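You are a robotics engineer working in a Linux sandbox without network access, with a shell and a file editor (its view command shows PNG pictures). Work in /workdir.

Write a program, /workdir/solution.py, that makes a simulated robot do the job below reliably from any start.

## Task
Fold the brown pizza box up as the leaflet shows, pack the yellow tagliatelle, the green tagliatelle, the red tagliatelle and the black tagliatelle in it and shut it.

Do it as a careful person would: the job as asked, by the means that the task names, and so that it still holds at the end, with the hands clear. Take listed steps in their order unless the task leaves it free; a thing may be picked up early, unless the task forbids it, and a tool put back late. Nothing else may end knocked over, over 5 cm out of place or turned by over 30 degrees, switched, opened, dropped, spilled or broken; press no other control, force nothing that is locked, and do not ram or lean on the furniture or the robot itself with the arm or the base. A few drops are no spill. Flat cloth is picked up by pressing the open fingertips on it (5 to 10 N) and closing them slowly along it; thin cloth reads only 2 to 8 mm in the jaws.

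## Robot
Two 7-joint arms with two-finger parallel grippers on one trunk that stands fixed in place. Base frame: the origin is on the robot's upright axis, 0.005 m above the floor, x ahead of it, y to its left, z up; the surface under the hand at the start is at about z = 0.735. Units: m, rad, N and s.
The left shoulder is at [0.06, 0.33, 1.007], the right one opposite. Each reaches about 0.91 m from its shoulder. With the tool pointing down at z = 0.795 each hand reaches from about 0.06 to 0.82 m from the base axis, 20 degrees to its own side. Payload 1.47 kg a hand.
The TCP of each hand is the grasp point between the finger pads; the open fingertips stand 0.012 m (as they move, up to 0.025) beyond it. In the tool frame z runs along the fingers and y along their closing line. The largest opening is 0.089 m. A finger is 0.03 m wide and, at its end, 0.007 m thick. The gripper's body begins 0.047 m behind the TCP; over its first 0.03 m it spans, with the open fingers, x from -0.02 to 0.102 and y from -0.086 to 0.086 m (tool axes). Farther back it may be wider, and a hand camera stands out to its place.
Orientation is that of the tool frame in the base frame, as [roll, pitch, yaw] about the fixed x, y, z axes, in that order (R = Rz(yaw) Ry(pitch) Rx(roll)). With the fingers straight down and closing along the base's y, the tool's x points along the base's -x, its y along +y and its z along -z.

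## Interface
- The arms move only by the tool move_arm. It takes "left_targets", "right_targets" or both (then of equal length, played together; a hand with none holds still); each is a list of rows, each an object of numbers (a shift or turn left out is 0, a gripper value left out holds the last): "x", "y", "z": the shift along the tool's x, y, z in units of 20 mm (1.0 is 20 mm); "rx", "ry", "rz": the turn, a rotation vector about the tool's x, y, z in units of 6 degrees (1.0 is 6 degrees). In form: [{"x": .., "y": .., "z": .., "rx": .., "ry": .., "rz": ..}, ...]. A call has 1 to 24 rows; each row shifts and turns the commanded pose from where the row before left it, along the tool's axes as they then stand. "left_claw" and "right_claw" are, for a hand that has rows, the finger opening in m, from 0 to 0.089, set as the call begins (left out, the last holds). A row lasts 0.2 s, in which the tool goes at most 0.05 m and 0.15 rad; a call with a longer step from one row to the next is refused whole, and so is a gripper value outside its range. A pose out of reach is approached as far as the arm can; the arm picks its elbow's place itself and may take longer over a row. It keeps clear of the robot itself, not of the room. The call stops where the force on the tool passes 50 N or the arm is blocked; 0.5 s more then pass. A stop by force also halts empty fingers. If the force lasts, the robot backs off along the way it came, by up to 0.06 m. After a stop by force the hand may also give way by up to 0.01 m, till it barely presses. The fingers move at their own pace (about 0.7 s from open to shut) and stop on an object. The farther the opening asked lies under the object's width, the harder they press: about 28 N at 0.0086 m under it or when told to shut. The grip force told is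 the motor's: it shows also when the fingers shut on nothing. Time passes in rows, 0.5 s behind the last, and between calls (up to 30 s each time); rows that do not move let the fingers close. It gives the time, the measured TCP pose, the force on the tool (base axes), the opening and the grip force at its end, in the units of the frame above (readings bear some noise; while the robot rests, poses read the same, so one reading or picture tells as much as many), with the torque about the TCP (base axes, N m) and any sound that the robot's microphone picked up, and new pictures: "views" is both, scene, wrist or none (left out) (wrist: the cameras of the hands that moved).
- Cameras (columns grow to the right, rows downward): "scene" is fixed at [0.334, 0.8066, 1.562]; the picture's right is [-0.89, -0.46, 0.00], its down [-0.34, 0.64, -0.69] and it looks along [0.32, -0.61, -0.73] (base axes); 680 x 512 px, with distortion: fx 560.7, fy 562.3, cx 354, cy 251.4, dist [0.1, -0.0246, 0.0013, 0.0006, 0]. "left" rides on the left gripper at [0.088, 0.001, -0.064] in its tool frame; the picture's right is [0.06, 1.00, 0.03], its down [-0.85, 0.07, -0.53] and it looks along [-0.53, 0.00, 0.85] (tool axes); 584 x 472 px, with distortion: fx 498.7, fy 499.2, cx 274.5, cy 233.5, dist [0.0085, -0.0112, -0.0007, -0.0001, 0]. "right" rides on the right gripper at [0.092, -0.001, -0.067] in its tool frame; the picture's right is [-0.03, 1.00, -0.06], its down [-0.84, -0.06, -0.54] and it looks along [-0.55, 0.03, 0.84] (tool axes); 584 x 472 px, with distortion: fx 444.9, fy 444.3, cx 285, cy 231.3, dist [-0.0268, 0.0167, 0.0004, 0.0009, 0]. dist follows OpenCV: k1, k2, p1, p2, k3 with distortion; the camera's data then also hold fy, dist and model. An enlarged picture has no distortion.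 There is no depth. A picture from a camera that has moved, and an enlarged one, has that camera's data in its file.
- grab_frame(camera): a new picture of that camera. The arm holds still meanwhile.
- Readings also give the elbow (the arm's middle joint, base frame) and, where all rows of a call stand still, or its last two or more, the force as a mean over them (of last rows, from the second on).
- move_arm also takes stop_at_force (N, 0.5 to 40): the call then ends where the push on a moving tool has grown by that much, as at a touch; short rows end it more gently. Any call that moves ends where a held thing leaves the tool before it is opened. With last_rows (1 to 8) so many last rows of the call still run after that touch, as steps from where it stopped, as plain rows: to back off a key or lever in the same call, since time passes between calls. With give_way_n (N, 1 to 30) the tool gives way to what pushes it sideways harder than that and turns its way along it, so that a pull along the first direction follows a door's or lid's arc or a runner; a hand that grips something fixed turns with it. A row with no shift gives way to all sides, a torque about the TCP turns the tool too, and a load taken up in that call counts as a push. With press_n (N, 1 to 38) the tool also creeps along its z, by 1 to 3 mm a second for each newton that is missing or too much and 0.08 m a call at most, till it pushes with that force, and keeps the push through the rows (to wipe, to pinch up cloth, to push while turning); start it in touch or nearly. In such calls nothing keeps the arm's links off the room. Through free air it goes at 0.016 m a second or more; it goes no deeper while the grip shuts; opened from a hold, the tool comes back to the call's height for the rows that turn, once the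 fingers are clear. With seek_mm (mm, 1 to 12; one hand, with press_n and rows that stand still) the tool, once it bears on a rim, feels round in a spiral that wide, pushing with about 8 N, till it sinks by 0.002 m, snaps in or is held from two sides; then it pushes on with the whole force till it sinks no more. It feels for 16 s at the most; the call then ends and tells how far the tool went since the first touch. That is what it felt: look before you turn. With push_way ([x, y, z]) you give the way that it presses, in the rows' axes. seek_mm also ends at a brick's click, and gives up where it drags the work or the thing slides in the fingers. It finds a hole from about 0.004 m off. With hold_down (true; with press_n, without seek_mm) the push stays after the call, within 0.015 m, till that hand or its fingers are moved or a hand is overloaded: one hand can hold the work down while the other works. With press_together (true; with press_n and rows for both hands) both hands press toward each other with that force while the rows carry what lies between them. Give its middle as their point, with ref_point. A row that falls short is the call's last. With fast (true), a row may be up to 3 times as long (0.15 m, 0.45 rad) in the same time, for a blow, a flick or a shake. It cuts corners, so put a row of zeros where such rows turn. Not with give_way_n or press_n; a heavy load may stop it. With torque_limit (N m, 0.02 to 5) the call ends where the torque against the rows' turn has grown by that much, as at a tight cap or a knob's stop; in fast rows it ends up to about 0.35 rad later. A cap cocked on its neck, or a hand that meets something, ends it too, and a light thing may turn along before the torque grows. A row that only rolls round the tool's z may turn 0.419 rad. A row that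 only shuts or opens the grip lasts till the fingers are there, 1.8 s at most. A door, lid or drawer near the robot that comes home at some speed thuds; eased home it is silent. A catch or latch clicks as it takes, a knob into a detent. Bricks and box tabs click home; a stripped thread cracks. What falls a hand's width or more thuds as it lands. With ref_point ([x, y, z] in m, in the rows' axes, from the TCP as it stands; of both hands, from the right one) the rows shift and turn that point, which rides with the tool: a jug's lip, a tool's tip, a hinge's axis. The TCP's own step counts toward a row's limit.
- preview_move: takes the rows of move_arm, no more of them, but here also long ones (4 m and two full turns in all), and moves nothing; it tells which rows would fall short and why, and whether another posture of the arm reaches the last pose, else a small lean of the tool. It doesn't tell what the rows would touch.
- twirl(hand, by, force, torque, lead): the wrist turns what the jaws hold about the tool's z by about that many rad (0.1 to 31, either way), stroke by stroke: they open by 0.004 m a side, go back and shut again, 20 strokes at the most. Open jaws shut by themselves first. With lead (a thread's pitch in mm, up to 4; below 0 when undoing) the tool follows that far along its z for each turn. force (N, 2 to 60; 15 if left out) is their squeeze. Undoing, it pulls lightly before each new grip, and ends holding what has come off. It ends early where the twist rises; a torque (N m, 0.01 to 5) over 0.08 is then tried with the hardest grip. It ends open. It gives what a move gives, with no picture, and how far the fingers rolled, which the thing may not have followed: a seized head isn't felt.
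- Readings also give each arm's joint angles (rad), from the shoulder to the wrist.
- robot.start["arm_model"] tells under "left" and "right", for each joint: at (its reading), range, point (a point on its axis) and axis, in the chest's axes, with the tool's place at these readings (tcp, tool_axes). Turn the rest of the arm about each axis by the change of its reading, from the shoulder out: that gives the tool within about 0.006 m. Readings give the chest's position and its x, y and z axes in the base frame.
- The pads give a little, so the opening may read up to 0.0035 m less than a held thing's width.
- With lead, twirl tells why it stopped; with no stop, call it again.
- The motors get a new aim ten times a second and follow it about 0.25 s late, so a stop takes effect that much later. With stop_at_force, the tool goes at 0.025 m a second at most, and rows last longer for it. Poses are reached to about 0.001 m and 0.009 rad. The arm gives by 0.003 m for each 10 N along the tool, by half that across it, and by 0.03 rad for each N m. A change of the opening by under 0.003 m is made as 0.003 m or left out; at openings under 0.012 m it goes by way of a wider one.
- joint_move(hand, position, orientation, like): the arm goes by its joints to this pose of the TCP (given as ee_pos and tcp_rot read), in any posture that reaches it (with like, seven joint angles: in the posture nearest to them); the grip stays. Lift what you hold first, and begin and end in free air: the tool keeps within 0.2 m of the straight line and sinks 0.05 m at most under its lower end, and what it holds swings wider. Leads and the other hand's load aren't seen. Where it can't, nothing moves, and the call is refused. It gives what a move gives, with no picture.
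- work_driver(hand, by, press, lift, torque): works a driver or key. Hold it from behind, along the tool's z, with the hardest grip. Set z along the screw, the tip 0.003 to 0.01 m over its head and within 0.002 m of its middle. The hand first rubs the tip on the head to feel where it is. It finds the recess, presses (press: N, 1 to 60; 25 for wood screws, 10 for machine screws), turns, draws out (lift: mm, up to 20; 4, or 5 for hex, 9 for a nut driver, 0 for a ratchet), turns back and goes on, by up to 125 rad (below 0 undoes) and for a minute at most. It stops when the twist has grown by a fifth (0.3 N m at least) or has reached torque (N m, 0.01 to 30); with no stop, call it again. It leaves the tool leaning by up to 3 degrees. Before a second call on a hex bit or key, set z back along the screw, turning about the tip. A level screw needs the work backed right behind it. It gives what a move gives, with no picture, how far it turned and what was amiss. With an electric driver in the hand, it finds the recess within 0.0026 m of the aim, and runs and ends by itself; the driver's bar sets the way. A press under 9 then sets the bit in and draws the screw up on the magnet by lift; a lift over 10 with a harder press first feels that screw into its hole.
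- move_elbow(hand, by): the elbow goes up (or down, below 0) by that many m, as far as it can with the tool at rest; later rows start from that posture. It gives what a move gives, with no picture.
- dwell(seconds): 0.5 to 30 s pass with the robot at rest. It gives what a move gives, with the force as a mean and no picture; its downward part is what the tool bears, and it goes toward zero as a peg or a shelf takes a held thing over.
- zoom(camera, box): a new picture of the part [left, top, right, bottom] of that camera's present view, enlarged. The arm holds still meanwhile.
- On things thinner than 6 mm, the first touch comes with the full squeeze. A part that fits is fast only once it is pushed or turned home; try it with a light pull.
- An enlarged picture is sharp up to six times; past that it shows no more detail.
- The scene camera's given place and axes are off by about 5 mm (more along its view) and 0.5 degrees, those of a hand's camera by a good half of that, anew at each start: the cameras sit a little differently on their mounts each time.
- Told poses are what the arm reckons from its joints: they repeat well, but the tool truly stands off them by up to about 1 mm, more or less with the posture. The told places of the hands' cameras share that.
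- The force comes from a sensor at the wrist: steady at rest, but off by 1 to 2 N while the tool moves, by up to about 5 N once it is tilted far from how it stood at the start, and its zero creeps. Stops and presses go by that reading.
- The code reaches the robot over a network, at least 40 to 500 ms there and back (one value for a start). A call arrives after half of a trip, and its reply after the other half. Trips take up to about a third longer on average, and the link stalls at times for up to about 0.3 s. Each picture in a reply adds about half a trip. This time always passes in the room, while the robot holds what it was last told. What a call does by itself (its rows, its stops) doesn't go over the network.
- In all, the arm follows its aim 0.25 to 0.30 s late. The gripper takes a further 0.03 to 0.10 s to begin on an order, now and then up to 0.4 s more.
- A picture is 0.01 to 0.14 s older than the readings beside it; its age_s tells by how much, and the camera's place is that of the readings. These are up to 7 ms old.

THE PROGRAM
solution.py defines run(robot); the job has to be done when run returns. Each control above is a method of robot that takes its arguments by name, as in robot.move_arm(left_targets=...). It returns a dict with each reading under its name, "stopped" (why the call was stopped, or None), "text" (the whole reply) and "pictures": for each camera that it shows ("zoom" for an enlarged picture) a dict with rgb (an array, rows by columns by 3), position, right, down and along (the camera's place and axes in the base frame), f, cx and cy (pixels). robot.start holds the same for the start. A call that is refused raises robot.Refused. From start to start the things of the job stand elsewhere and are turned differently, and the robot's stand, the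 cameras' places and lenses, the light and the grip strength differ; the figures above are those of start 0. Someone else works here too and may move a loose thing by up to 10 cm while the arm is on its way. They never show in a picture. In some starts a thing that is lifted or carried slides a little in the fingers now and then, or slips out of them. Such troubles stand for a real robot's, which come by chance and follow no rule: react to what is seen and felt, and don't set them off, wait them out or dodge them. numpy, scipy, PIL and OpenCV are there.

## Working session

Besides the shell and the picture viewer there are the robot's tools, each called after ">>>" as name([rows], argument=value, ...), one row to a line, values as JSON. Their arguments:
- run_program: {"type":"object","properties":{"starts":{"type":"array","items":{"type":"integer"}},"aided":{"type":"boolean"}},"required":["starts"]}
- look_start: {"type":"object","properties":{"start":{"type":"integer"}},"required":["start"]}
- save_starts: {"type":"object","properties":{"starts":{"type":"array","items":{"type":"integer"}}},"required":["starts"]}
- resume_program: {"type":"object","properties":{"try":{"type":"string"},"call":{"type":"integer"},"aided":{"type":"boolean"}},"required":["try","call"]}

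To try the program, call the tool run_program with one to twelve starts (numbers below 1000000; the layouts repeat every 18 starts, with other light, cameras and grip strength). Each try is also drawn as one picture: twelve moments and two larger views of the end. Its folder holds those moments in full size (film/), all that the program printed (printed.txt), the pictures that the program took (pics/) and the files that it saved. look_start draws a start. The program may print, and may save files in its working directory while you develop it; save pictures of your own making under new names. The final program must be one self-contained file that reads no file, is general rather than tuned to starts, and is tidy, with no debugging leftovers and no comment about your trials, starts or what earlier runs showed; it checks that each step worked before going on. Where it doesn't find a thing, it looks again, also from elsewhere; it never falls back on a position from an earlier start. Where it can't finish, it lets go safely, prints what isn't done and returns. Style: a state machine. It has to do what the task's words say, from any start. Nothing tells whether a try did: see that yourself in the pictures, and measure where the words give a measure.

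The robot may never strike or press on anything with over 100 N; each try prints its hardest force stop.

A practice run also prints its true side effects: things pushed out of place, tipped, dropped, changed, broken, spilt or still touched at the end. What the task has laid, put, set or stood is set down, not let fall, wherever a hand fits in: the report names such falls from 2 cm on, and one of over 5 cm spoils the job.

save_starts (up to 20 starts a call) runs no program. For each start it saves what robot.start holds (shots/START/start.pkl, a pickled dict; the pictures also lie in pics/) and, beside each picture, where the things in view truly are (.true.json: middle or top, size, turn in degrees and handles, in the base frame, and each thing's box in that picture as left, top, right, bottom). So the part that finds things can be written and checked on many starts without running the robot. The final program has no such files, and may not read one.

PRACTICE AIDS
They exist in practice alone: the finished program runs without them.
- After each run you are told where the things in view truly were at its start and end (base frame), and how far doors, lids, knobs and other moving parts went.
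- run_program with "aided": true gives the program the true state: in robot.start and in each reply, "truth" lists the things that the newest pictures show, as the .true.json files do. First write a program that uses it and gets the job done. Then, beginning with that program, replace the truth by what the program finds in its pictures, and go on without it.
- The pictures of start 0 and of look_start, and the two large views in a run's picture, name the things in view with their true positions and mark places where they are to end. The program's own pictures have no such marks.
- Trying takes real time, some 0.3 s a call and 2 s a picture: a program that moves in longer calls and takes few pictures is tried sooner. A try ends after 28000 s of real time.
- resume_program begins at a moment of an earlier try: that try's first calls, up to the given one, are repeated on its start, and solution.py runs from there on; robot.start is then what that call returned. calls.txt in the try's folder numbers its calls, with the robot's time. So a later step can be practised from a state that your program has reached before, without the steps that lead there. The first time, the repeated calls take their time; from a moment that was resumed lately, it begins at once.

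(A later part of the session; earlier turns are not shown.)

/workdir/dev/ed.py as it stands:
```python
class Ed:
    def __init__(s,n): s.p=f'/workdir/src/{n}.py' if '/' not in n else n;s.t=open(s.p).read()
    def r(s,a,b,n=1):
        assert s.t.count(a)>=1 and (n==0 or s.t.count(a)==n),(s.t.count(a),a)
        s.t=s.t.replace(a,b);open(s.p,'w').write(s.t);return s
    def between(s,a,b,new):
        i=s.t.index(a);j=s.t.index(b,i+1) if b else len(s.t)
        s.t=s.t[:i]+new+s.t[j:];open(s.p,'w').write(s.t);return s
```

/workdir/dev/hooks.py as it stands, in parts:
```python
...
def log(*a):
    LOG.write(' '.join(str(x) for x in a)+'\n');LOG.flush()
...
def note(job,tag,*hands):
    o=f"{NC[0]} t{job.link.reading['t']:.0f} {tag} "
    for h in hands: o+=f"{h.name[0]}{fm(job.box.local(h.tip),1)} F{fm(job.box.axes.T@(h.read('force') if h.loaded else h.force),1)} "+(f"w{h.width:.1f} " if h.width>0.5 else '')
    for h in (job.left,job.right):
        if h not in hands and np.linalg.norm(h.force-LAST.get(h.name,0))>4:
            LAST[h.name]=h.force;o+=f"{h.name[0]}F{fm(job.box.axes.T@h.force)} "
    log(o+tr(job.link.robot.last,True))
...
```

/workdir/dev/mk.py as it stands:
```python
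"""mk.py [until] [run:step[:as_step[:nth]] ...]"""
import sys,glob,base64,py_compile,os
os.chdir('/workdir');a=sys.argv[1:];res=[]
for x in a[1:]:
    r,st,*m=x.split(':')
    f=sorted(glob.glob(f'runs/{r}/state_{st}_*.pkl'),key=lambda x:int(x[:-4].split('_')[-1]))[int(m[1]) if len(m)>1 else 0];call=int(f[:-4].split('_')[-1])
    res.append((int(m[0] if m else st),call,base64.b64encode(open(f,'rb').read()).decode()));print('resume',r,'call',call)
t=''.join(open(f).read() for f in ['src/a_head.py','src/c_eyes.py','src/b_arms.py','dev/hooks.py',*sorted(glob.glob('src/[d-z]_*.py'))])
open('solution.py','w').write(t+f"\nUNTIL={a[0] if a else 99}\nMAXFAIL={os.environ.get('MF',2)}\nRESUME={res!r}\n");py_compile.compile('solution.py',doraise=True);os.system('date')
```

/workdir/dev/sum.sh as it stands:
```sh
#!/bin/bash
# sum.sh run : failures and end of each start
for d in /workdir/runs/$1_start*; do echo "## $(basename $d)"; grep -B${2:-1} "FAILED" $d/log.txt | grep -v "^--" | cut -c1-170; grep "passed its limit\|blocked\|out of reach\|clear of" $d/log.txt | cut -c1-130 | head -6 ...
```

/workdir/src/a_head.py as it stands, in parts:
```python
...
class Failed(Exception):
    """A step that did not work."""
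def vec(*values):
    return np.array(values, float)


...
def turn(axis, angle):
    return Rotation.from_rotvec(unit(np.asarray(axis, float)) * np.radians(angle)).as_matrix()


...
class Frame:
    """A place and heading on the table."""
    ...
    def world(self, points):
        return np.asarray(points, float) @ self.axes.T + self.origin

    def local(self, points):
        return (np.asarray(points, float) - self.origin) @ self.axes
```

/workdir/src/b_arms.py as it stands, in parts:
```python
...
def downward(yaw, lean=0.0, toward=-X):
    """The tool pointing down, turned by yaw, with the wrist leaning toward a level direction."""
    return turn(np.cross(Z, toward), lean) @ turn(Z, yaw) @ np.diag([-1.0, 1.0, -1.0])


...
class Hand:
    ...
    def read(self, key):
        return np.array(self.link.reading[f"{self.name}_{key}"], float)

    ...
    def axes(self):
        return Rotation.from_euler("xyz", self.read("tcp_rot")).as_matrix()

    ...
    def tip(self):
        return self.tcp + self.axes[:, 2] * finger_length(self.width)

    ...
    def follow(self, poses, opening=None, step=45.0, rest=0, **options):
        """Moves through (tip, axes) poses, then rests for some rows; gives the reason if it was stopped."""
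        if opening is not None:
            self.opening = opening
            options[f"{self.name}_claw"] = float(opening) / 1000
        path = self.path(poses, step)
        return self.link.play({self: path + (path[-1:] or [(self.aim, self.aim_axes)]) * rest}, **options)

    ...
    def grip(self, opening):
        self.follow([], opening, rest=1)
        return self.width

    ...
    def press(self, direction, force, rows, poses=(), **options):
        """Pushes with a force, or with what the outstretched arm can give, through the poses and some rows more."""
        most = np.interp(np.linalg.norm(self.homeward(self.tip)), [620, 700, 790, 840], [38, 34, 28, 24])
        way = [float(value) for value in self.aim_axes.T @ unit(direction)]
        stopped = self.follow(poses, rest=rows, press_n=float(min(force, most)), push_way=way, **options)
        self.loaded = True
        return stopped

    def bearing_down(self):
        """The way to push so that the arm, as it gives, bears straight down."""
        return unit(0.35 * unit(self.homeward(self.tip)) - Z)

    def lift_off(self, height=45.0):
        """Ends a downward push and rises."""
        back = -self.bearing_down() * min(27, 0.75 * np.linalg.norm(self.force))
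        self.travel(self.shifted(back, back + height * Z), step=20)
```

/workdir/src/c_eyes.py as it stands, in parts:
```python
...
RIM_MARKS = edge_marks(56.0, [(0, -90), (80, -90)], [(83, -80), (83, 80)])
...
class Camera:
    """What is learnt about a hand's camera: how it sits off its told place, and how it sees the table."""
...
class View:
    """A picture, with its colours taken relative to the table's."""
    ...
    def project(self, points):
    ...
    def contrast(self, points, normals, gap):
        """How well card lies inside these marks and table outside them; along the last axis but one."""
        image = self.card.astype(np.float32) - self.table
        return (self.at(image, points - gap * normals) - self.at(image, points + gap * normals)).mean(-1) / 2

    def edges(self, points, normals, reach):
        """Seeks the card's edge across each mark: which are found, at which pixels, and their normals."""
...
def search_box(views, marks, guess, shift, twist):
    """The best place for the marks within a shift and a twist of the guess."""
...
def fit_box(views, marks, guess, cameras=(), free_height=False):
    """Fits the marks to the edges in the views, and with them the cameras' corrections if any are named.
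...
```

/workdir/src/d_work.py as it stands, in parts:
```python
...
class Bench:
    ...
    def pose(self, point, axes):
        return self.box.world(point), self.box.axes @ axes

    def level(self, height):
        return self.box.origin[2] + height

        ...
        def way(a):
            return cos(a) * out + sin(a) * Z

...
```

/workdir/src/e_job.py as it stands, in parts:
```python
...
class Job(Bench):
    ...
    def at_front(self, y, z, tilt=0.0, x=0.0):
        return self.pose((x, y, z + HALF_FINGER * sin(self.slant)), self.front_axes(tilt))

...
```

```bash
cd /workdir && cat > dev/calls.sh <<'E'
#!/bin/bash
# calls.sh rundir from to
awk -v a=$2 -v b=$3 '$1>=a && $1<=b' /workdir/runs/$1/all.txt | sed -E "s/ move_arm//; ${Q:-s/q\([^)]*\) //g;} s/[LR]Be=[-0-9]* //g; s/; the commanded.*//" | cut -c1-${W:-170}
E
chmod +x dev/calls.sh; dev/calls.sh 051_start11 115 125; dev/calls.sh 051_start4 117 125;  dev/calls.sh 051_start1 119 126; grep -n click runs/051_start{1,4}/all.txt | cut -c1-100;  Q=" " W=300 dev/calls.sh 051_start1 173 178
python3 - <<'E'
import pickle,glob,sys
src=''.join(open(f'src/{n}.py').read() for n in('a_head','c_eyes'));exec(src)
from PIL import Image
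ims=[]
for f in ['runs/051_start1/v181.pkl','runs/051_start4/v180.pkl']:
    p,c,t,o,y,m=pickle.load(open(f,'rb'));cam=Camera();cam.correction=c;cam.table_tint=t;v=View(p,cam);b=Frame(o,y)
    im=cv2.resize(p['rgb'],None,fx=3,fy=3,interpolation=cv2.INTER_CUBIC)
    fo,px,_=v.edges(b.world(m[:,0]),m[:,1]@b.axes.T,4)
    for u in v.project(b.world(m[:,0])): cv2.circle(im,tuple(int(x) for x in u*3+1),1,(255,0,0),-1)
    for u in px: cv2.circle(im,tuple(int(x) for x in u*3+1),2,(0,255,255),-1)
    u=(v.project(b.world((0,0,56)))*3).astype(int);ims.append(im[u[1]-270:u[1]+270,u[0]-320:u[0]+320])
Image.fromarray(np.hstack(ims)).save('tmp/a.png')
E
```

```text
115 t245.1 lF(-1.6 0.6 28.7) r[3] (579 122 767) F(-0.4 2.4 -3.5) w20 box(577 200 739)2 F=90 I=122 LFe=90 Ls=87 RFe=90 Rs=87 T=45 
116 t247.0 lF(4.1 1.0 27.0) r[6] (590 121 784) F(-6.4 -3.1 -1.0) w17 box(584 200 739)5 F=90 I=122 LFe=90 Ls=87 RFe=90 Rs=87 T=46 
117 t248.7 lF(3.5 1.2 27.3) r[8] (591 120 777) F(-3.5 -1.6 -1.3) w16 box(584 200 739)5 F=90 I=122 LFe=90 Ls=88 RFe=90 Rs=88 T=48 stopped in row 6 (right hand): the held t
118 t249.9 lF(3.6 1.0 27.3) r[2] (591 120 778) F(1.2 2.1 1.1) w16 box(584 200 739)5 F=90 I=122 LFe=90 Ls=88 RFe=90 Rs=88 T=49 
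119 t253.0 lF(4.6 0.8 26.3) r[8] (591 118 776) F(3.5 -0.3 34.3) w11 box(584 200 739)5 F=90 I=120 LFe=90 Ls=88 RFe=90 Rs=88 T=59 
120 t255.3 lF(4.3 1.0 26.6) r[8] (590 119 774) F(5.7 1.2 33.2) w15 box(584 200 739)5 F=90 I=104 LFe=90 Ls=88 RFe=90 Rs=88 T=70 
121 t257.8 lF(4.0 0.9 26.8) r[8] (590 118 774) F(6.4 1.3 33.2) w13 box(583 200 739)5 F=90 I=106 LFe=90 Ls=88 RFe=90 Rs=88 T=70 
122 t260.1 lF(4.0 1.0 26.6) r[8] (590 118 773) F(4.4 1.1 33.4) w13 box(583 200 739)5 F=90 I=106 LFe=90 Ls=88 RFe=90 Rs=88 T=70 
123 t262.7 lF(4.9 0.6 25.4) r[8] (590 118 773) F(4.5 0.5 34.2) w12 box(583 200 739)5 F=90 I=107 LFe=90 Ls=88 RFe=90 Rs=88 T=70 
124 t265.0 lF(3.8 1.0 26.8) r[8] (590 118 773) F(3.7 -0.6 35.1) w13 box(583 200 739)5 F=90 I=107 LFe=90 Ls=88 RFe=90 Rs=88 T=70 
125 t267.5 lF(3.7 1.1 26.9) r[8] (590 117 773) F(3.6 -0.9 34.9) w26 box(583 200 739)5 F=90 I=107 LFe=90 Ls=88 RFe=90 Rs=88 T=70 
117 t239.7 lF(4.1 -0.4 26.3) r[5] (597 205 788) F(-3.1 -1.0 -1.1) w17 box(588 284 740)6 F=90 I=123 LFe=90 Ls=87 RFe=90 Rs=87 T=43 
118 t241.9 lF(4.0 -0.1 26.6) r[8] (596 204 777) F(6.8 7.0 24.3) w16 box(588 284 740)6 F=90 I=120 LFe=90 Ls=88 RFe=90 Rs=88 T=50 
119 t244.3 lF(4.4 -0.1 26.1) r[8] (595 202 776) F(4.0 1.8 29.2) w10 box(588 284 740)6 F=90 I=120 LFe=90 Ls=88 RFe=90 Rs=88 T=59 
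120 t246.6 lF(3.9 -0.2 26.3) r[8] (595 202 775) F(5.7 3.2 28.9) w13 box(587 284 740)6 F=90 I=106 LFe=90 Ls=88 RFe=90 Rs=88 T=70 
121 t249.0 lF(4.3 -0.3 25.7) r[8] (595 201 775) F(5.7 4.3 27.6) w11 box(587 284 740)6 F=90 I=108 LFe=90 Ls=88 RFe=90 Rs=88 T=70 
122 t251.2 lF(3.7 -0.1 26.5) r[8] (595 201 775) F(5.8 2.7 29.1) w13 box(587 284 740)6 F=90 I=108 LFe=90 Ls=88 RFe=90 Rs=88 T=70 
123 t253.6 lF(4.6 -0.3 25.0) r[8] (595 201 775) F(5.0 1.1 30.2) w11 box(587 284 740)6 F=90 I=109 LFe=90 Ls=88 RFe=90 Rs=88 T=70 
124 t255.9 lF(3.5 -0.1 26.5) r[8] (595 201 775) F(3.6 0.6 29.9) w13 box(587 284 740)6 F=90 I=109 LFe=90 Ls=88 RFe=90 Rs=88 T=70 
125 t258.3 lF(3.4 0.0 26.6) r[8] (595 201 775) F(3.4 0.4 30.0) w26 box(587 284 740)6 F=90 I=109 LFe=90 Ls=88 RFe=90 Rs=88 T=70 
119 t246.7 lF(1.0 1.4 26.5) r[8] (540 111 780) F(6.4 5.1 31.6) w16 box(538 191 744)-3 F=89 I=99 LFe=90 Ls=88 RFe=90 Rs=88 T=73 
120 t249.2 lF(0.7 1.4 26.8) r[8] (540 110 780) F(6.0 4.5 34.2) w15 box(538 191 744)-3 F=89 I=102 LFe=90 Ls=88 RFe=90 Rs=88 T=72 
121 t251.4 lF(0.4 1.4 26.7) r[8] (540 110 780) F(5.6 4.3 35.0) w15 box(538 190 744)-3 F=89 I=102 LFe=90 Ls=88 RFe=90 Rs=88 T=72 
122 t253.9 lF(-2.4 2.1 31.4) r[8] (540 110 780) F(5.8 3.3 34.7) w14 box(538 190 744)-3 F=90 I=104 LFe=90 Ls=88 RFe=90 Rs=88 T=71 
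123 t256.4 lF(-1.1 1.9 29.2) r[8] (540 110 780) F(5.4 3.6 35.0) w14 box(538 190 744)-3 F=89 I=104 LFe=90 Ls=88 RFe=90 Rs=88 T=70 
124 t258.9 lF(-0.9 1.7 28.6) r[8] (540 109 780) F(4.2 4.0 33.8) w12 box(538 190 744)-3 F=90 I=106 LFe=90 Ls=88 RFe=90 Rs=88 T=70 
125 t261.1 lF(-1.4 1.9 29.5) r[8] (540 109 780) F(5.0 2.7 35.3) w14 box(538 190 744)-3 F=90 I=106 LFe=90 Ls=88 RFe=90 Rs=88 T=70 
126 t263.7 lF(-1.3 1.7 29.3) r[8] (540 110 780) F(5.0 2.3 35.1) w26 box(538 190 744)-3 F=90 I=106 LFe=90 Ls=88 RFe=90 Rs=88 T=70 
runs/051_start1/all.txt:145:145 move_arm t297.4 lF(1.9 1.0 27.6) r[8] (543 109 778) F(2.3 -0.5 36.8)
runs/051_start4/all.txt:144:144 move_arm t291.2 lF(2.4 0.3 27.2) r[8] (597 202 773) F(7.1 4.6 28.0) 
173 t352.1 r[1] (527 -60 797) F(0.4 0.0 0.5) w32 q(0.1 0.5 0.4 1.9 -0.3 0.8 0.7) box(524 24 744)1 F=90 I=91 LFe=90 Ls=89 RFe=90 Rs=89 T=88 
174 t353.2 r[2] (527 -60 856) F(0.1 -0.5 0.0) w32 q(0.1 0.4 0.4 1.9 -0.2 0.9 0.6) box(524 24 744)1 F=90 I=91 LFe=90 Ls=89 RFe=90 Rs=89 T=88 
175 t354.4 l[3] (519 398 971) F(-0.4 -0.1 0.0) w0 q(-2.5 -0.5 1.8 1.9 1.0 1.7 -0.9) box(524 24 744)1 F=90 I=91 LFe=90 Ls=89 RFe=90 Rs=89 T=88 
176 t357.0 l[8] (519 397 971) F(-0.3 0.1 0.1) w0 q(-3.1 -0.2 2.6 1.9 0.7 1.5 -3.1) box(524 24 744)1 F=90 I=91 LFe=90 Ls=89 RFe=90 Rs=89 T=88 left hand out of reach, approached as far as the arm can: row 7 (row 7: joint 1, 7 at its end (1 is at the shoulder); short by 0.001 m and 0.227 rad)
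177 t359.3 l[8] (396 222 1025) F(-0.4 0.8 0.0) w89 q(-2.3 0.5 2.7 2.3 -0.2 1.3 -2.4) box(524 24 744)1 F=90 I=91 LFe=90 Ls=89 RFe=90 Rs=89 T=88 
178 grab_frame tNone box(524 24 744)1 F=90 I=91 LFe=90 Ls=89 RFe=90 Rs=89 T=88 taken
```

View /workdir/tmp/a.png

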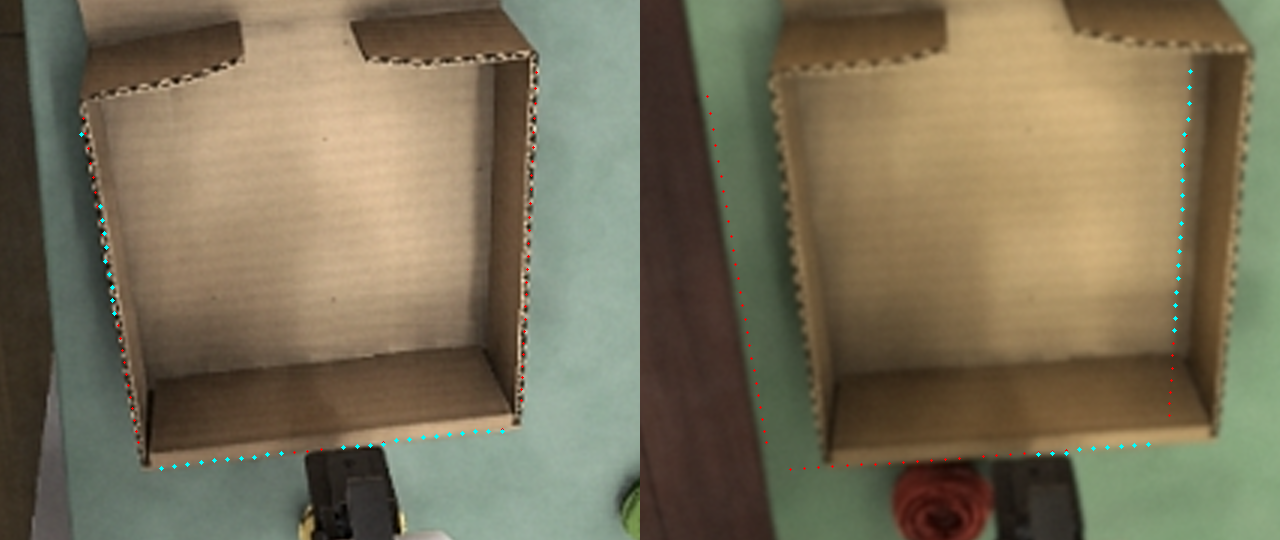

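```bash
cd /workdir && python3 - <<'E'
exec(open('/workdir/dev/ed.py').read())
c=Ed('c_eyes')
c.r("[(0, -90), (80, -90)]","[(0, -88), (80, -88)]")
c.r('''    @property
    def place(self):''','''    def by_hue(self):
        """This view, telling card from table by hue alone: for walls in shade, seen against the table."""
        red, green, _ = np.moveaxis(self.picture["rgb"].astype(np.float32), -1, 0)
        self.sharp = 3 * cv2.GaussianBlur(red - green * np.exp(self.camera.table_tint[0]), (0, 0), 0.7)
        self.card, self.table = (self.red > 0.17) & (self.red < 0.8) & (self.light > -1.3), self.red < 0.12
        return self

    @property
    def place(self):''')
d=Ed('d_work')
d.r("480 + more / 3, 240)","480 + more / 3, 240).by_hue()")
d.r('''        for start, end, push in angle / 3 * vec((0, 1, 0.45), (1, 2, 1.9), (2, 3, 3)):''','''        for stage in ((0, 1, 0.45), (1, 2, 1.9), (2, 3, 3)):
            start, end, push = angle / 3 * vec(*stage)''')
d.r('''lifted = not hand.press(-way(push), force, 0, arc) and (hand.force - zero) @ way(end) > 3
''','''stopped = hand.press(-way(push), force, 0, arc)
            lifted = stage[1] == 3 or not stopped and (hand.force - zero) @ way(end) > 3
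''')
e=Ed('e_job')
e.between("        hand.follow([self.at_front(-75, 20)","    def pinch_front",'''        hand.follow([self.at_front(-75, 18)], 32, step=4)
        note(self, 'low', hand)  #D
        if hand.tip[2] > self.level(38):
            raise Failed("the inner wall did not come down")

    def lock_tabs(self):
        """Bears on the wall's top with the heel of the hand while a light pinch keeps the tabs over their slots."""
        hand, heard = self.right, self.link.clicks
        heeled = turn(Y, -45) @ downward(180)
        hand.follow([self.pose((28, -75, 28), heeled)], step=5)
        hand.follow([self.pose((28, -80, 28), heeled)], 18, step=2)
        for opening in (7, 5, 8, 6):
            hand.follow([self.pose((28, -83.5, 28), heeled)], 0, step=2, rest=2)
            note(self, 'pinch', hand)  #D
            hand.grip(opening)
            note(self, 'light', hand)  #D
            hand.press(hand.bearing_down(), 35, 16, hold_down=True)
            note(self, 'borne', hand)  #D
            if self.link.clicks > heard:
                break
        hand.press(hand.bearing_down(), 35, 10, opening=26)
        hand.lift_off(70)
        note(self, 'off', hand)  #D
        if self.link.clicks == heard:
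            raise Failed("they did not click")

''')
E
cat > dev/rim.py <<'E'
import pickle,glob,sys,re
src=''.join(open(f'/workdir/src/{n}.py').read() for n in('a_head','c_eyes'));exec(src)
for r in sys.argv[1:]:
  L={int(l.split()[0]):l for l in open(f'runs/{r}/log.txt') if ' locate err' in l}
  for f in sorted(glob.glob(f'runs/{r}/v*.pkl')):
    p,c,t,o,y,m=pickle.load(open(f,'rb'));n=int(f[-7:-4])
    if len(m)!=len(RIM_MARKS) or n not in L: continue
    ex,ey,ea=map(float,re.search(r'err\((\S+) (\S+)\)(\S+)',L[n]).groups());T=Frame(Frame(o,y).world((ex,ey,0)),y+ea)
    cam=Camera();cam.correction=c;cam.table_tint=t;v=View(p,cam).by_hue()
    out=f'{r} {n} '
    for g in (Frame(T.origin+[4,-5,0],T.yaw+2),search_box([v],RIM_MARKS,Frame(T.origin+[40,-50,0],T.yaw+8),120,25)):
        b,s=fit_box([v],RIM_MARKS,g);out+=f"{np.round(b.local(T.origin)[:2],1)} {T.yaw-b.yaw:.1f} sup{s:.0f} c{v.contrast(b.world(RIM_MARKS[:,0]),RIM_MARKS[:,1]@b.axes.T,5):.2f} | "
    print(out)
E
python3 dev/rim.py 051_start1 051_start4 047_start7 | awk 'NR%2==1'; grep "== 8" runs/051_start{1,4,11}/log.txt
```

```text
051_start1 181 [0.  1.1] -0.3 sup26 c0.95 | [0.  1.1] -0.3 sup26 c0.95 | 
051_start1 185 [-0.1  0.4] -0.3 sup26 c0.95 | [-0.1  0.4] -0.3 sup26 c0.95 | 
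051_start1 246 [-0.  -0.5] -0.5 sup26 c1.00 | [-0.  -0.6] -0.5 sup26 c1.00 | 
051_start1 264 [ 0.1 -0.2] -0.4 sup26 c1.00 | [ 0.1 -0.2] -0.4 sup26 c1.00 | 
051_start1 273 [-0.  -0.6] -0.5 sup26 c1.00 | [-0.1 -0.5] -0.5 sup26 c1.00 | 
051_start4 180 [ 0.5 -0.8] -0.3 sup25 c0.89 | [ 0.5 -0.8] -0.3 sup25 c0.89 | 
051_start4 184 [ 0.5 -0.8] -0.4 sup24 c0.91 | [ 0.5 -0.8] -0.4 sup24 c0.91 | 
051_start4 189 [ 0.4 -0.7] -0.3 sup25 c0.95 | [ 0.4 -0.7] -0.3 sup25 c0.95 | 
047_start7 288 [-1.   4.9] 0.6 sup26 c0.99 | [-1.   4.9] 0.6 sup26 c0.99 | 
047_start7 297 [-0.9  4.1] -0.1 sup26 c1.00 | [-0.9  4.1] -0.1 sup26 c1.00 | 
runs/051_start1/log.txt:== 8 105 ll the inner wall over
runs/051_start1/log.txt:== 8 128 ll the inner wall over
runs/051_start4/log.txt:== 8 104 ll the inner wall over
runs/051_start4/log.txt:== 8 127 ll the inner wall over
runs/051_start11/log.txt:== 8 103 ll the inner wall over
runs/051_start11/log.txt:== 8 127 ll the inner wall over
runs/051_start11/log.txt:== 8 152 ll the inner wall over
```

```bash
cd /workdir; MF=2 python3 dev/mk.py 99
```

```text
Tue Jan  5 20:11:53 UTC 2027
```

>>> run_program(starts=[0,2,4,11], aided=true)

```text
start 0: the program ran to its end; ended at 571 s after 305 calls; force stops 1, the hardest at 50 N; side effects: none; picture: runs/052_start0/film.png
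truly, at the start (base frame, m): brown pizza box middle [0.629, 0.198, 0.737], turned -15.0 degrees; tagliatelle middle [0.782, -0.044, 0.748], turned 110.0 degrees; brown pizza box inside top [0.629, 0.2, 0.738], turned -15.0 degrees; tagliatelle middle [0.484, -0.199, 0.748], turned 35.0 degrees; tagliatelle middle [0.632, -0.234, 0.748], turned 165.0 degrees; tagliatelle middle [0.65, -0.148, 0.748], turned -124.0 degrees; brown pizza box left side middle [0.524, 0.226, 0.737], turned to -0.0 degrees (shut 90.0, open 0.0); brown pizza box left front ear middle [0.496, 0.117, 0.737], turned to -0.0 degrees (shut 90.0, open 0.0); brown pizza box left back ear middle [0.553, 0.335, 0.737], turned to 0.0 degrees (shut 90.0, open 0.0); brown pizza box front wall middle [0.6, 0.089, 0.737], turned to -0.0 degrees (shut 90.0, open 0.0); brown pizza box wall top middle [0.592, 0.06, 0.737], turned to -0.0 degrees (shut 90.0, open 0.0); brown pizza box back wall middle [0.658, 0.308, 0.737], turned to -0.0 degrees (shut 90.0, open 0.0); brown pizza box inner wall middle [0.585, 0.031, 0.737], turned to -0.0 degrees (shut 90.0, open 0.0); brown pizza box left lid wing middle [0.592, 0.44, 0.737], turned to 0.0 degrees (shut 90.0, open 0.0); brown pizza box right side middle [0.734, 0.17, 0.737], turned to -0.0 degrees (shut 90.0, open 0.0); brown pizza box right front ear middle [0.705, 0.062, 0.737], turned to -0.0 degrees (shut 90.0, open 0.0)
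truly, at the end (base frame, m): brown pizza box middle [0.552, -0.01, 0.737], turned 3.0 degrees; brown pizza box wall top middle [0.556, -0.093, 0.79], turned to 85.1 degrees (shut 90.0, open 0.0); brown pizza box front wall middle [0.556, -0.096, 0.764], turned to 89.5 degrees (shut 90.0, open 0.0); brown pizza box inner wall middle [0.556, -0.089, 0.764], turned to 94.1 degrees (shut 90.0, open 0.0); brown pizza box lid flap middle [0.555, -0.085, 0.767], turned to 87.0 degrees (shut 90.0, open 0.0); brown pizza box left front ear middle [0.504, -0.096, 0.764], turned to 89.6 degrees (shut 90.0, open 0.0); brown pizza box lid middle [0.551, -0.002, 0.789], turned to 92.8 degrees (shut 90.0, open 0.0); brown pizza box right lid wing middle [0.628, -0.002, 0.769], turned to 90.2 degrees (shut 90.0, open 0.0); brown pizza box left lid wing middle [0.474, -0.01, 0.769], turned to 89.8 degrees (shut 90.0, open 0.0); brown pizza box right side middle [0.633, -0.005, 0.764], turned to 89.3 degrees (shut 90.0, open 0.0); brown pizza box left side middle [0.47, -0.014, 0.764], turned to 89.3 degrees (shut 90.0, open 0.0); brown pizza box back wall middle [0.547, 0.078, 0.764], turned to 87.6 degrees (shut 90.0, open 0.0); brown pizza box left back ear middle [0.495, 0.071, 0.764], turned to 89.6 degrees (shut 90.0, open 0.0); yellow salt vial middle [0.957, -0.109, 0.79], turned 178.0 degrees
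truly, parts that move: brown pizza box left side turns from 90 (shut) to 0 (open) degrees: -0 at the start, -0.1 to 162.2 on the way, 89.3 at the end; brown pizza box left front ear turns from 90 (shut) to 0 (open) degrees: -0 at the start, -78.8 to 162.1 on the way, 89.6 at the end; brown pizza box left back ear turns from 90 (shut) to 0 (open) degrees: 0 at the start, -78.8 to 172 on the way, 89.6 at the end; brown pizza box front wall turns from 90 (shut) to 0 (open) degrees: -0 at the start, -0.1 to 90.6 on the way, 89.5 at the end; brown pizza box wall top turns from 90 (shut) to 0 (open) degrees: -0 at the start, -0.1 to 89.1 on the way, 85.1 at the end; brown pizza box back wall turns from 90 (shut) to 0 (open) degrees: -0 at the start, -0.3 to 90.5 on the way, 87.6 at the end; brown pizza box inner wall turns from 90 (shut) to 0 (open) degrees: -0 at the start, -0 to 122.2 on the way, 94.1 at the end; brown pizza box left lid wing turns from 90 (shut) to 0 (open) degrees: 0 at the start, 0 to 172 on the way, 89.8 at the end

start 2: the program ran to its end; ended at 602 s after 298 calls; force stops 0; side effects: none; picture: runs/052_start2/film.png
truly, at the start (base frame, m): brown pizza box middle [0.604, 0.055, 0.75], turned -28.0 degrees; tagliatelle middle [0.722, -0.119, 0.762], turned 56.0 degrees; brown pizza box inside top [0.605, 0.056, 0.752], turned -28.0 degrees; tagliatelle middle [0.499, -0.39, 0.762], turned -109.0 degrees; tagliatelle middle [0.536, -0.2, 0.762], turned -117.0 degrees; tagliatelle middle [0.79, -0.236, 0.762], turned 18.0 degrees; brown pizza box left side middle [0.509, 0.105, 0.75], turned to -0.0 degrees (shut 90.0, open 0.0); brown pizza box left front ear middle [0.456, 0.006, 0.75], turned to -0.0 degrees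 (shut 90.0, open 0.0); brown pizza box left back ear middle [0.562, 0.205, 0.75], turned to 0.0 degrees (shut 90.0, open 0.0); brown pizza box front wall middle [0.551, -0.046, 0.75], turned to -0.0 degrees (shut 90.0, open 0.0); brown pizza box wall top middle [0.537, -0.072, 0.75], turned to -0.0 degrees (shut 90.0, open 0.0); brown pizza box inner wall middle [0.523, -0.098, 0.75], turned to -0.0 degrees (shut 90.0, open 0.0); brown pizza box back wall middle [0.657, 0.155, 0.75], turned to -0.0 degrees (shut 90.0, open 0.0); pink salt vial middle [0.499, -0.513, 0.804], turned 72.0 degrees; brown pizza box right side middle [0.7, 0.004, 0.75], turned to -0.0 degrees (shut 90.0, open 0.0); brown pizza box right front ear middle [0.647, -0.095, 0.75], turned to -0.0 degrees (shut 90.0, open 0.0)
truly, at the end (base frame, m): brown pizza box middle [0.54, -0.016, 0.75], turned -1.0 degrees; brown pizza box wall top middle [0.539, -0.099, 0.804], turned to 83.1 degrees (shut 90.0, open 0.0); brown pizza box front wall middle [0.539, -0.103, 0.777], turned to 89.5 degrees (shut 90.0, open 0.0); brown pizza box inner wall middle [0.539, -0.095, 0.778], turned to 96.1 degrees (shut 90.0, open 0.0); brown pizza box lid flap middle [0.539, -0.091, 0.78], turned to 87.1 degrees (shut 90.0, open 0.0); brown pizza box lid middle [0.54, -0.009, 0.803], turned to 92.7 degrees (shut 90.0, open 0.0); brown pizza box left lid wing middle [0.464, -0.011, 0.782], turned to 91.9 degrees (shut 90.0, open 0.0); brown pizza box right lid wing middle [0.617, -0.013, 0.782], turned to 90.1 degrees (shut 90.0, open 0.0); brown pizza box left side middle [0.458, -0.015, 0.777], turned to 89.3 degrees (shut 90.0, open 0.0); brown pizza box right side middle [0.622, -0.017, 0.777], turned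 to 89.3 degrees (shut 90.0, open 0.0); pink salt vial middle [0.499, -0.513, 0.804], turned 72.0 degrees; brown pizza box back wall middle [0.541, 0.072, 0.777], turned to 87.6 degrees (shut 90.0, open 0.0); brown pizza box left back ear middle [0.489, 0.068, 0.777], turned to 89.6 degrees (shut 90.0, open 0.0); pink salt rock middle [0.39, -0.559, 0.803], turned -2.0 degrees; herb oil bottle middle [0.935, -0.242, 0.85], turned -33.0 degrees
truly, parts that move: brown pizza box left side turns from 90 (shut) to 0 (open) degrees: -0 at the start, -0.1 to 161.9 on the way, 89.3 at the end; brown pizza box left front ear turns from 90 (shut) to 0 (open) degrees: -0 at the start, -78.9 to 163.4 on the way, 89.6 at the end; brown pizza box left back ear turns from 90 (shut) to 0 (open) degrees: 0 at the start, -78.9 to 167.1 on the way, 89.6 at the end; brown pizza box front wall turns from 90 (shut) to 0 (open) degrees: -0 at the start, -0 to 90.8 on the way, 89.5 at the end; brown pizza box wall top turns from 90 (shut) to 0 (open) degrees: -0 at the start, -0.1 to 86.4 on the way, 83.1 at the end; brown pizza box inner wall turns from 90 (shut) to 0 (open) degrees: -0 at the start, -0 to 125 on the way, 96.1 at the end; brown pizza box back wall turns from 90 (shut) to 0 (open) degrees: -0 at the start, -0.1 to 90.5 on the way, 87.6 at the end; brown pizza box right side turns from 90 (shut) to 0 (open) degrees: -0 at the start, -0 to 161.7 on the way, 89.3 at the end

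start 4: the program ran to its end; ended at 588 s after 309 calls; force stops 0; side effects: none; picture: runs/052_start4/film.png
truly, at the start (base frame, m): brown pizza box middle [0.61, 0.265, 0.74], turned 29.0 degrees; tagliatelle middle [0.6, -0.186, 0.752], turned 76.0 degrees; brown pizza box inside top [0.609, 0.266, 0.742], turned 29.0 degrees; tagliatelle middle [0.681, -0.094, 0.752], turned -146.0 degrees; tagliatelle middle [0.57, 0.007, 0.752], turned 27.0 degrees; tagliatelle middle [0.799, -0.108, 0.752], turned -153.0 degrees; brown pizza box left back ear middle [0.461, 0.311, 0.74], turned to 0.0 degrees (shut 90.0, open 0.0); brown pizza box left side middle [0.515, 0.213, 0.74], turned to 0.0 degrees (shut 90.0, open 0.0); brown pizza box left lid wing middle [0.416, 0.415, 0.74], turned to 0.0 degrees (shut 90.0, open 0.0); brown pizza box back wall middle [0.555, 0.364, 0.74], turned to -0.0 degrees (shut 90.0, open 0.0); yellow salt vial middle [0.68, -0.29, 0.794], turned -80.0 degrees; brown pizza box left front ear middle [0.569, 0.114, 0.74], turned to -0.0 degrees (shut 90.0, open 0.0); brown pizza box lid middle [0.503, 0.459, 0.74], turned to -0.0 degrees (shut 90.0, open 0.0); brown pizza box front wall middle [0.664, 0.166, 0.74], turned to -0.0 degrees (shut 90.0, open 0.0); brown pizza box right back ear middle [0.65, 0.416, 0.74], turned to 0.0 degrees (shut 90.0, open 0.0); brown pizza box wall top middle [0.679, 0.139, 0.74], turned to -0.0 degrees (shut 90.0, open 0.0)
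truly, at the end (base frame, m): brown pizza box middle [0.588, 0.15, 0.74], turned 4.0 degrees; brown pizza box wall top middle [0.594, 0.067, 0.794], turned to 80.0 degrees (shut 90.0, open 0.0); brown pizza box front wall middle [0.594, 0.063, 0.767], turned to 89.6 degrees (shut 90.0, open 0.0); brown pizza box inner wall middle [0.594, 0.07, 0.768], turned to 99.1 degrees (shut 90.0, open 0.0); brown pizza box lid flap middle [0.593, 0.075, 0.769], turned to 86.7 degrees (shut 90.0, open 0.0); brown pizza box lid middle [0.588, 0.157, 0.792], turned to 93.0 degrees (shut 90.0, open 0.0); yellow salt vial middle [0.68, -0.29, 0.794], turned -80.0 degrees; brown pizza box right lid wing middle [0.664, 0.159, 0.771], turned to 92.6 degrees (shut 90.0, open 0.0); brown pizza box left lid wing middle [0.511, 0.148, 0.771], turned to 89.6 degrees (shut 90.0, open 0.0); brown pizza box left side middle [0.507, 0.144, 0.767], turned to 89.4 degrees (shut 90.0, open 0.0); brown pizza box right side middle [0.67, 0.156, 0.767], turned to 89.4 degrees (shut 90.0, open 0.0); red salt vial middle [0.821, -0.24, 0.794], turned 137.0 degrees; brown pizza box left back ear middle [0.53, 0.229, 0.767], turned to 89.7 degrees (shut 90.0, open 0.0); brown pizza box back wall middle [0.582, 0.237, 0.767], turned to 87.7 degrees (shut 90.0, open 0.0); tumbler middle [0.951, -0.176, 0.785], turned -33.0 degrees
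truly, parts that move: brown pizza box left back ear turns from 90 (shut) to 0 (open) degrees: 0 at the start, -78.9 to 167.9 on the way, 89.7 at the end; brown pizza box left side turns from 90 (shut) to 0 (open) degrees: 0 at the start, 0 to 162 on the way, 89.4 at the end; brown pizza box left lid wing turns from 90 (shut) to 0 (open) degrees: 0 at the start, 0 to 172 on the way, 89.6 at the end; brown pizza box back wall turns from 90 (shut) to 0 (open) degrees: -0 at the start, -0 to 90.5 on the way, 87.7 at the end; brown pizza box left front ear turns from 90 (shut) to 0 (open) degrees: -0 at the start, -78.9 to 164.5 on the way, 89.6 at the end; brown pizza box lid turns from 90 (shut) to 0 (open) degrees: -0 at the start, -2.3 to 93 on the way, 93 at the end; brown pizza box front wall turns from 90 (shut) to 0 (open) degrees: -0 at the start, -0.1 to 91.2 on the way, 89.6 at the end; brown pizza box right back ear turns from 90 (shut) to 0 (open) degrees: 0 at the start, -78.9 to 167.6 on the way, 89.7 at the end
Could not crease the near wing: a wing is not in the jaws.
Could not crease the near wing: a wing is not in the jaws.

start 11: the program ran to its end; ended at 699 s after 346 calls; force stops 1, the hardest at 50 N; side effects: none; picture: runs/052_start11/film.png
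truly, at the start (base frame, m): brown pizza box middle [0.609, 0.142, 0.739], turned -5.0 degrees; tagliatelle middle [0.625, -0.232, 0.75], turned -12.0 degrees; brown pizza box inside top [0.609, 0.144, 0.74], turned -5.0 degrees; tagliatelle middle [0.746, -0.169, 0.75], turned 6.0 degrees; tagliatelle middle [0.788, -0.299, 0.75], turned 67.0 degrees; tagliatelle middle [0.795, -0.066, 0.75], turned 132.0 degrees; brown pizza box left side middle [0.501, 0.152, 0.739], turned to -0.0 degrees (shut 90.0, open 0.0); brown pizza box left back ear middle [0.512, 0.264, 0.739], turned to 0.0 degrees (shut 90.0, open 0.0); brown pizza box left front ear middle [0.491, 0.04, 0.739], turned to -0.0 degrees (shut 90.0, open 0.0); brown pizza box back wall middle [0.62, 0.255, 0.739], turned to -0.0 degrees (shut 90.0, open 0.0); brown pizza box front wall middle [0.598, 0.029, 0.739], turned to -0.0 degrees (shut 90.0, open 0.0); brown pizza box inner wall middle [0.593, -0.03, 0.739], turned to -0.0 degrees (shut 90.0, open 0.0); brown pizza box wall top middle [0.595, 0.0, 0.739], turned to -0.0 degrees (shut 90.0, open 0.0); brown pizza box left lid wing middle [0.533, 0.375, 0.739], turned to 0.0 degrees (shut 90.0, open 0.0); brown pizza box lid middle [0.63, 0.362, 0.739], turned to 0.0 degrees (shut 90.0, open 0.0); brown pizza box right side middle [0.717, 0.132, 0.739], turned to -0.0 degrees (shut 90.0, open 0.0)
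truly, at the end (base frame, m): brown pizza box middle [0.581, -0.001, 0.739], turned 1.0 degrees; brown pizza box wall top middle [0.582, -0.085, 0.792], turned to 87.3 degrees (shut 90.0, open 0.0); brown pizza box front wall middle [0.582, -0.088, 0.765], turned to 89.5 degrees (shut 90.0, open 0.0); brown pizza box inner wall middle [0.582, -0.081, 0.766], turned to 91.9 degrees (shut 90.0, open 0.0); brown pizza box lid flap middle [0.582, -0.076, 0.769], turned to 87.1 degrees (shut 90.0, open 0.0); brown pizza box right front ear middle [0.634, -0.084, 0.766], turned to 89.6 degrees (shut 90.0, open 0.0); brown pizza box left front ear middle [0.529, -0.085, 0.766], turned to 89.6 degrees (shut 90.0, open 0.0); brown pizza box lid middle [0.581, 0.006, 0.791], turned to 92.6 degrees (shut 90.0, open 0.0); brown pizza box right lid wing middle [0.657, 0.004, 0.771], turned to 92.1 degrees (shut 90.0, open 0.0); brown pizza box left lid wing middle [0.504, 0.002, 0.771], turned to 90.0 degrees (shut 90.0, open 0.0); brown pizza box right side middle [0.663, 0.0, 0.765], turned to 89.3 degrees (shut 90.0, open 0.0); brown pizza box left side middle [0.499, -0.002, 0.765], turned to 89.3 degrees (shut 90.0, open 0.0); green salt vial middle [0.887, -0.2, 0.792], turned 147.0 degrees; herb oil bottle middle [0.786, -0.48, 0.838], turned 140.0 degrees; brown pizza box back wall middle [0.58, 0.087, 0.765], turned to 87.6 degrees (shut 90.0, open 0.0); brown pizza box right back ear middle [0.632, 0.083, 0.766], turned to 89.5 degrees (shut 90.0, open 0.0)
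truly, parts that move: brown pizza box left side turns from 90 (shut) to 0 (open) degrees: -0 at the start, -0 to 160.9 on the way, 89.3 at the end; brown pizza box left back ear turns from 90 (shut) to 0 (open) degrees: 0 at the start, -75.5 to 167.6 on the way, 89.5 at the end; brown pizza box left front ear turns from 90 (shut) to 0 (open) degrees: -0 at the start, -75.5 to 160 on the way, 89.6 at the end; brown pizza box back wall turns from 90 (shut) to 0 (open) degrees: -0 at the start, -0 to 90.5 on the way, 87.6 at the end; brown pizza box front wall turns from 90 (shut) to 0 (open) degrees: -0 at the start, -0.2 to 90.7 on the way, 89.5 at the end; brown pizza box inner wall turns from 90 (shut) to 0 (open) degrees: -0 at the start, -0 to 109.2 on the way, 91.9 at the end; brown pizza box wall top turns from 90 (shut) to 0 (open) degrees: -0 at the start, -0.1 to 98.3 on the way, 87.3 at the end; brown pizza box left lid wing turns from 90 (shut) to 0 (open) degrees: 0 at the start, 0 to 172 on the way, 90 at the end
Could not fold up the front wall: the right hand was stopped on its way.
Could not press the tabs home: they did not click.
```

```bash
cd /workdir && dev/sum.sh 052 2
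```

```text
## 052_start0
   ! 117 stopped in row 7 (right hand): the force on the tool passed its limit at 50 N (the readings are from after the stop); the
   ! 147 left hand out of reach, approached as far as the arm can: row 7 (row 7: joint 1, 7 at its end (1 is at the shoulder); sho
   ! 201 right hand out of reach, approached as far as the arm can: row 4 (row 4: the arm is stretched; short by 0.004 m and 0.035
END done real683 box(552 -10 737)3 F=90 I=94 LFe=90 Lw=90 Lid=93 Fl=87 RFe=90 Rw=90 Rs=89 T=85 
## 052_start11
== 7 100 fold up the front wall
   ! 101 stopped in row 2 (right hand): the force on the tool passed its limit at 50 N (the readings are from after the stop); the commanded pose is now the measured one
FAILED the right hand was stopped on its way
147 t311 borne r(26.5 -79.1 21.6) F(4.4 0.2 34.2) w18.5 I=90 T=79 
149 t316 off r(20.9 -82.6 80.1) F(-0.3 -0.2 0.2) w26.4 F=51 I=52 LFe=86 Ls=84 RFe=82 Rs=83 T=56 
FAILED they did not click
   ! 101 stopped in row 2 (right hand): the force on the tool passed its limit at 50 N (the readings are from after the stop); the
   ! 219 left hand out of reach, approached as far as the arm can: row 7 (row 7: the arm is stretched; short by 0.003 m and 0.105 
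   ! 266 right hand out of reach, approached as far as the arm can: row 4 (row 4: the arm is stretched; short by 0.003 m and 0.035
   ! 284 right hand out of reach, approached as far as the arm can: row 8 (row 8: the arm is stretched; short by 0.005 m and 0.017
END done real852 box(581 -1 739)1 F=90 I=92 LFe=90 Lw=90 Lid=93 Fl=87 RFe=90 Rw=92 Rs=89 T=87 
## 052_start2
   ! 143 left hand out of reach, approached as far as the arm can: row 7 (row 7: joint 1, 7 at its end (1 is at the shoulder); sho
   ! 199 right hand out of reach, approached as far as the arm can: row 4 (row 4: the arm is stretched; short by 0.004 m and 0.052
END done real708 box(540 -16 750)-1 F=90 I=96 LFe=90 Lw=92 Ls=89 Lid=93 Fl=87 RFe=90 Rw=90 T=83 
## 052_start4
   ! 156 left hand out of reach, approached as far as the arm can: row 1 (row 1: joint 1, 3, 7 at its end (1 is at the shoulder); short by 0.023 m and 0.087 rad)
   ! 157 left hand out of reach, approached as far as the arm can: row 1 (row 1: joint 7 at its end (1 is at the shoulder); short by 0.023 m and 0.07 rad)
FAILED a wing is not in the jaws
   ! 160 left hand out of reach, approached as far as the arm can: row 1 (row 1: joint 7 at its end (1 is at the shoulder); short by 0.042 m and 0.14 rad)
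   ! 161 left hand out of reach, approached as far as the arm can: row 1 (row 1: joint 7 at its end (1 is at the shoulder); short by 0.025 m and 0.087 rad)
FAILED a wing is not in the jaws
   ! 156 left hand out of reach, approached as far as the arm can: row 1 (row 1: joint 1, 3, 7 at its end (1 is at the shoulder); 
   ! 157 left hand out of reach, approached as far as the arm can: row 1 (row 1: joint 7 at its end (1 is at the shoulder); short 
   ! 160 left hand out of reach, approached as far as the arm can: row 1 (row 1: joint 7 at its end (1 is at the shoulder); short 
   ! 161 left hand out of reach, approached as far as the arm can: row 1 (row 1: joint 7 at its end (1 is at the shoulder); short 
   ! 180 left hand out of reach, approached as far as the arm can: row 2 (row 2: the arm is stretched; short by 0.006 m and 0.017 
   ! 187 left hand out of reach, approached as far as the arm can: row 1 (row 1: the arm is stretched; short by 0.006 m and 0.0 ra
END done real716 box(588 150 740)4 F=90 I=99 LFe=90 Lw=90 Lid=93 Fl=87 RFe=90 Rw=93 T=80 
```

```bash
cd /workdir; sed -n '/^== 7/,/^== 10/p' runs/052_start0/log.txt | grep -v "held thing" | cut -c1-140; echo; sed -n '/^== 6/,/^== 10/p' runs/052_start11/log.txt | grep -v "held thing\|locate\|hold" | cut -c1-140 | awk '!/ (pinch|light|borne) /||++n<4||n>12'
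```

```text
== 7 97 fold up the front wall
98 t199 free r(-0.0 -216.1 1.4) F(-0.3 0.2 0.1) 
100 t205 wall r(-0.3 -77.6 80.7) F(-0.8 -0.8 1.3) err(0.0 -0.2)-0.4 F=77 I=56 LFe=87 Ls=82 RFe=88 T=10 
101 t208 top r(0.6 -57.9 51.3) F(-0.0 0.1 4.2) F=90 I=103 LFe=91 RFe=91 T=12 
102 t211 released r(-0.4 -170.6 79.4) F(-0.2 0.1 -0.4) F=44 I=51 LFe=82 RFe=86 T=1 
== 8 102 ll the inner wall over
111 t223 vee r(1.2 -72.9 34.4) F(-2.5 3.7 13.5) w30.4 F=90 I=113 LFe=90 Ls=84 RFe=90 T=21 
112 t224 low r(2.3 -71.9 28.4) F(-1.2 0.9 10.4) w32.8 T=25 
== 9 112 press the tabs home
115 t229 pinch r(25.9 -83.1 28.2) F(-5.9 -0.7 2.5) w9.7 lF(1 0 27) err(0.5 -0.9)0.6 I=122 Ls=88 Rs=88 T=57 
116 t230 light r(26.0 -83.2 28.1) F(0.6 1.5 -0.5) w9.4 I=121 T=59 
   ! 117 stopped in row 7 (right hand): the force on the tool passed its limit at 50 N (the readings are from after the stop); the commanded
117 t232 borne r(23.4 -83.3 20.7) F(-0.3 -0.5 0.8) w9.7 I=118 T=61 
118 t234 pinch r(25.7 -83.7 25.5) F(-2.6 0.6 -5.3) w9.7 lF(3 -1 4) err(2.2 -1.3)0.6 tilt2 
119 t237 light r(26.4 -83.9 25.2) F(-1.4 -0.1 -3.7) w9.7 B=2 
   ! 120 heard: click, click
120 t241 borne r(26.9 -84.3 18.4) F(1.7 1.3 36.8) w10.1 err(4.1 -1.1)0.6 B=-0 I=99 T=81 
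122 t246 off r(23.7 -87.6 80.3) F(-0.2 0.2 -0.6) w26.1 I=91 Ls=89 Rs=89 T=88 
== 10 122 aw the tray into reach

== 6 85 lift the front wall
95 t204 table r(-0.6 -210.1 -0.0) F(-1.2 -1.2 3.7) lF(-5 -0 30) 
96 t206 loaded r(0.7 -202.5 0.2) F(-1.5 -7.4 6.5) 
97 t209 pry r(0.6 -200.2 17.1) F(0.1 -8.8 0.9) F=4 I=4 T=5 
98 t211 pry r(1.2 -192.1 36.4) F(-0.6 -11.7 3.1) F=6 I=13 T=14 
99 t213 pry r(1.2 -168.8 52.6) F(0.9 -6.0 4.4) err(-0.3 1.1)-0.1 F=-0 I=15 T=51 
100 t214 off r(-1.4 -202.9 63.1) F(0.5 -0.1 0.2) I=1 T=21 
== 7 100 fold up the front wall
   ! 101 stopped in row 2 (right hand): the force on the tool passed its limit at 50 N (the readings are from after the stop); the commanded
FAILED the right hand was stopped on its way
== 6 102 lift the front wall
113 t238 table r(-0.1 -210.1 0.1) F(0.3 -0.5 2.6) 
114 t241 loaded r(0.6 -207.0 0.1) F(-2.9 -10.0 6.5) 
115 t243 pry r(0.6 -195.4 18.7) F(-0.2 -5.5 2.0) err(0.4 0.1)0.1 I=8 T=37 
116 t245 pry r(0.7 -177.9 32.2) F(0.6 -5.3 2.9) I=13 T=53 
117 t247 pry r(0.3 -154.5 33.2) F(-0.9 -5.0 1.8) F=5 T=74 
118 t249 off r(-1.2 -189.5 45.8) F(0.1 -0.2 0.5) F=0 I=2 T=35 
== 7 118 fold up the front wall
119 t251 free r(0.4 -216.6 2.3) F(0.3 -0.5 0.1) 
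121 t257 wall r(0.9 -79.0 81.3) F(1.1 -2.4 1.3) F=57 I=10 T=74 
122 t260 top r(0.2 -53.8 56.4) F(-0.2 0.5 9.5) F=70 I=16 LFe=91 Ls=90 RFe=100 Rs=90 T=92 
123 t264 released r(-0.8 -169.8 79.5) F(-0.0 -0.4 0.0) F=34 I=4 LFe=86 Ls=84 RFe=82 Rs=83 T=47 
== 8 123 ll the inner wall over
132 t279 vee r(1.2 -77.7 26.0) F(-0.3 1.4 6.2) w20.4 F=90 I=60 LFe=90 Ls=90 RFe=90 Rs=90 T=98 
133 t281 low r(0.3 -74.2 19.4) F(0.2 1.1 3.1) w31.9 I=52 T=97 
== 9 133 press the tabs home
136 t286 pinch r(27.4 -77.8 27.9) F(0.8 8.2 0.2) w21.1 I=72 T=91 
137 t288 light r(27.3 -78.8 28.4) F(0.4 -0.8 -0.8) w19.7 I=80 Ls=89 Rs=89 T=85 
138 t292 borne r(27.3 -78.7 27.9) F(2.0 -2.1 34.4) w19.2 lF(-1 0 28) I=81 
149 t316 off r(20.9 -82.6 80.1) F(-0.3 -0.2 0.2) w26.4 F=51 I=52 LFe=86 Ls=84 RFe=82 Rs=83 T=56 
FAILED they did not click
== 8 150 ll the inner wall over
159 t335 vee r(-0.2 -78.9 22.2) F(-1.4 -1.3 3.0) w19.2 F=89 I=90 LFe=90 Ls=88 RFe=90 Rs=88 T=75 
160 t336 low r(0.0 -74.4 19.1) F(-0.1 0.7 1.7) w32.4 I=76 
== 9 160 press the tabs home
163 t342 pinch r(29.2 -82.9 27.7) F(0.1 1.8 1.1) w10.3 I=109 T=69 
164 t343 light r(29.2 -83.2 27.5) F(0.6 1.3 1.9) w9.6 
   ! 165 heard: click, click
165 t347 borne r(26.7 -83.4 17.7) F(8.7 5.7 31.7) w10.1 I=95 T=86 
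167 t352 off r(25.2 -87.4 81.5) F(-0.4 0.2 0.4) w25.9 I=91 T=88 
== 10 167 aw the tray into reach
```

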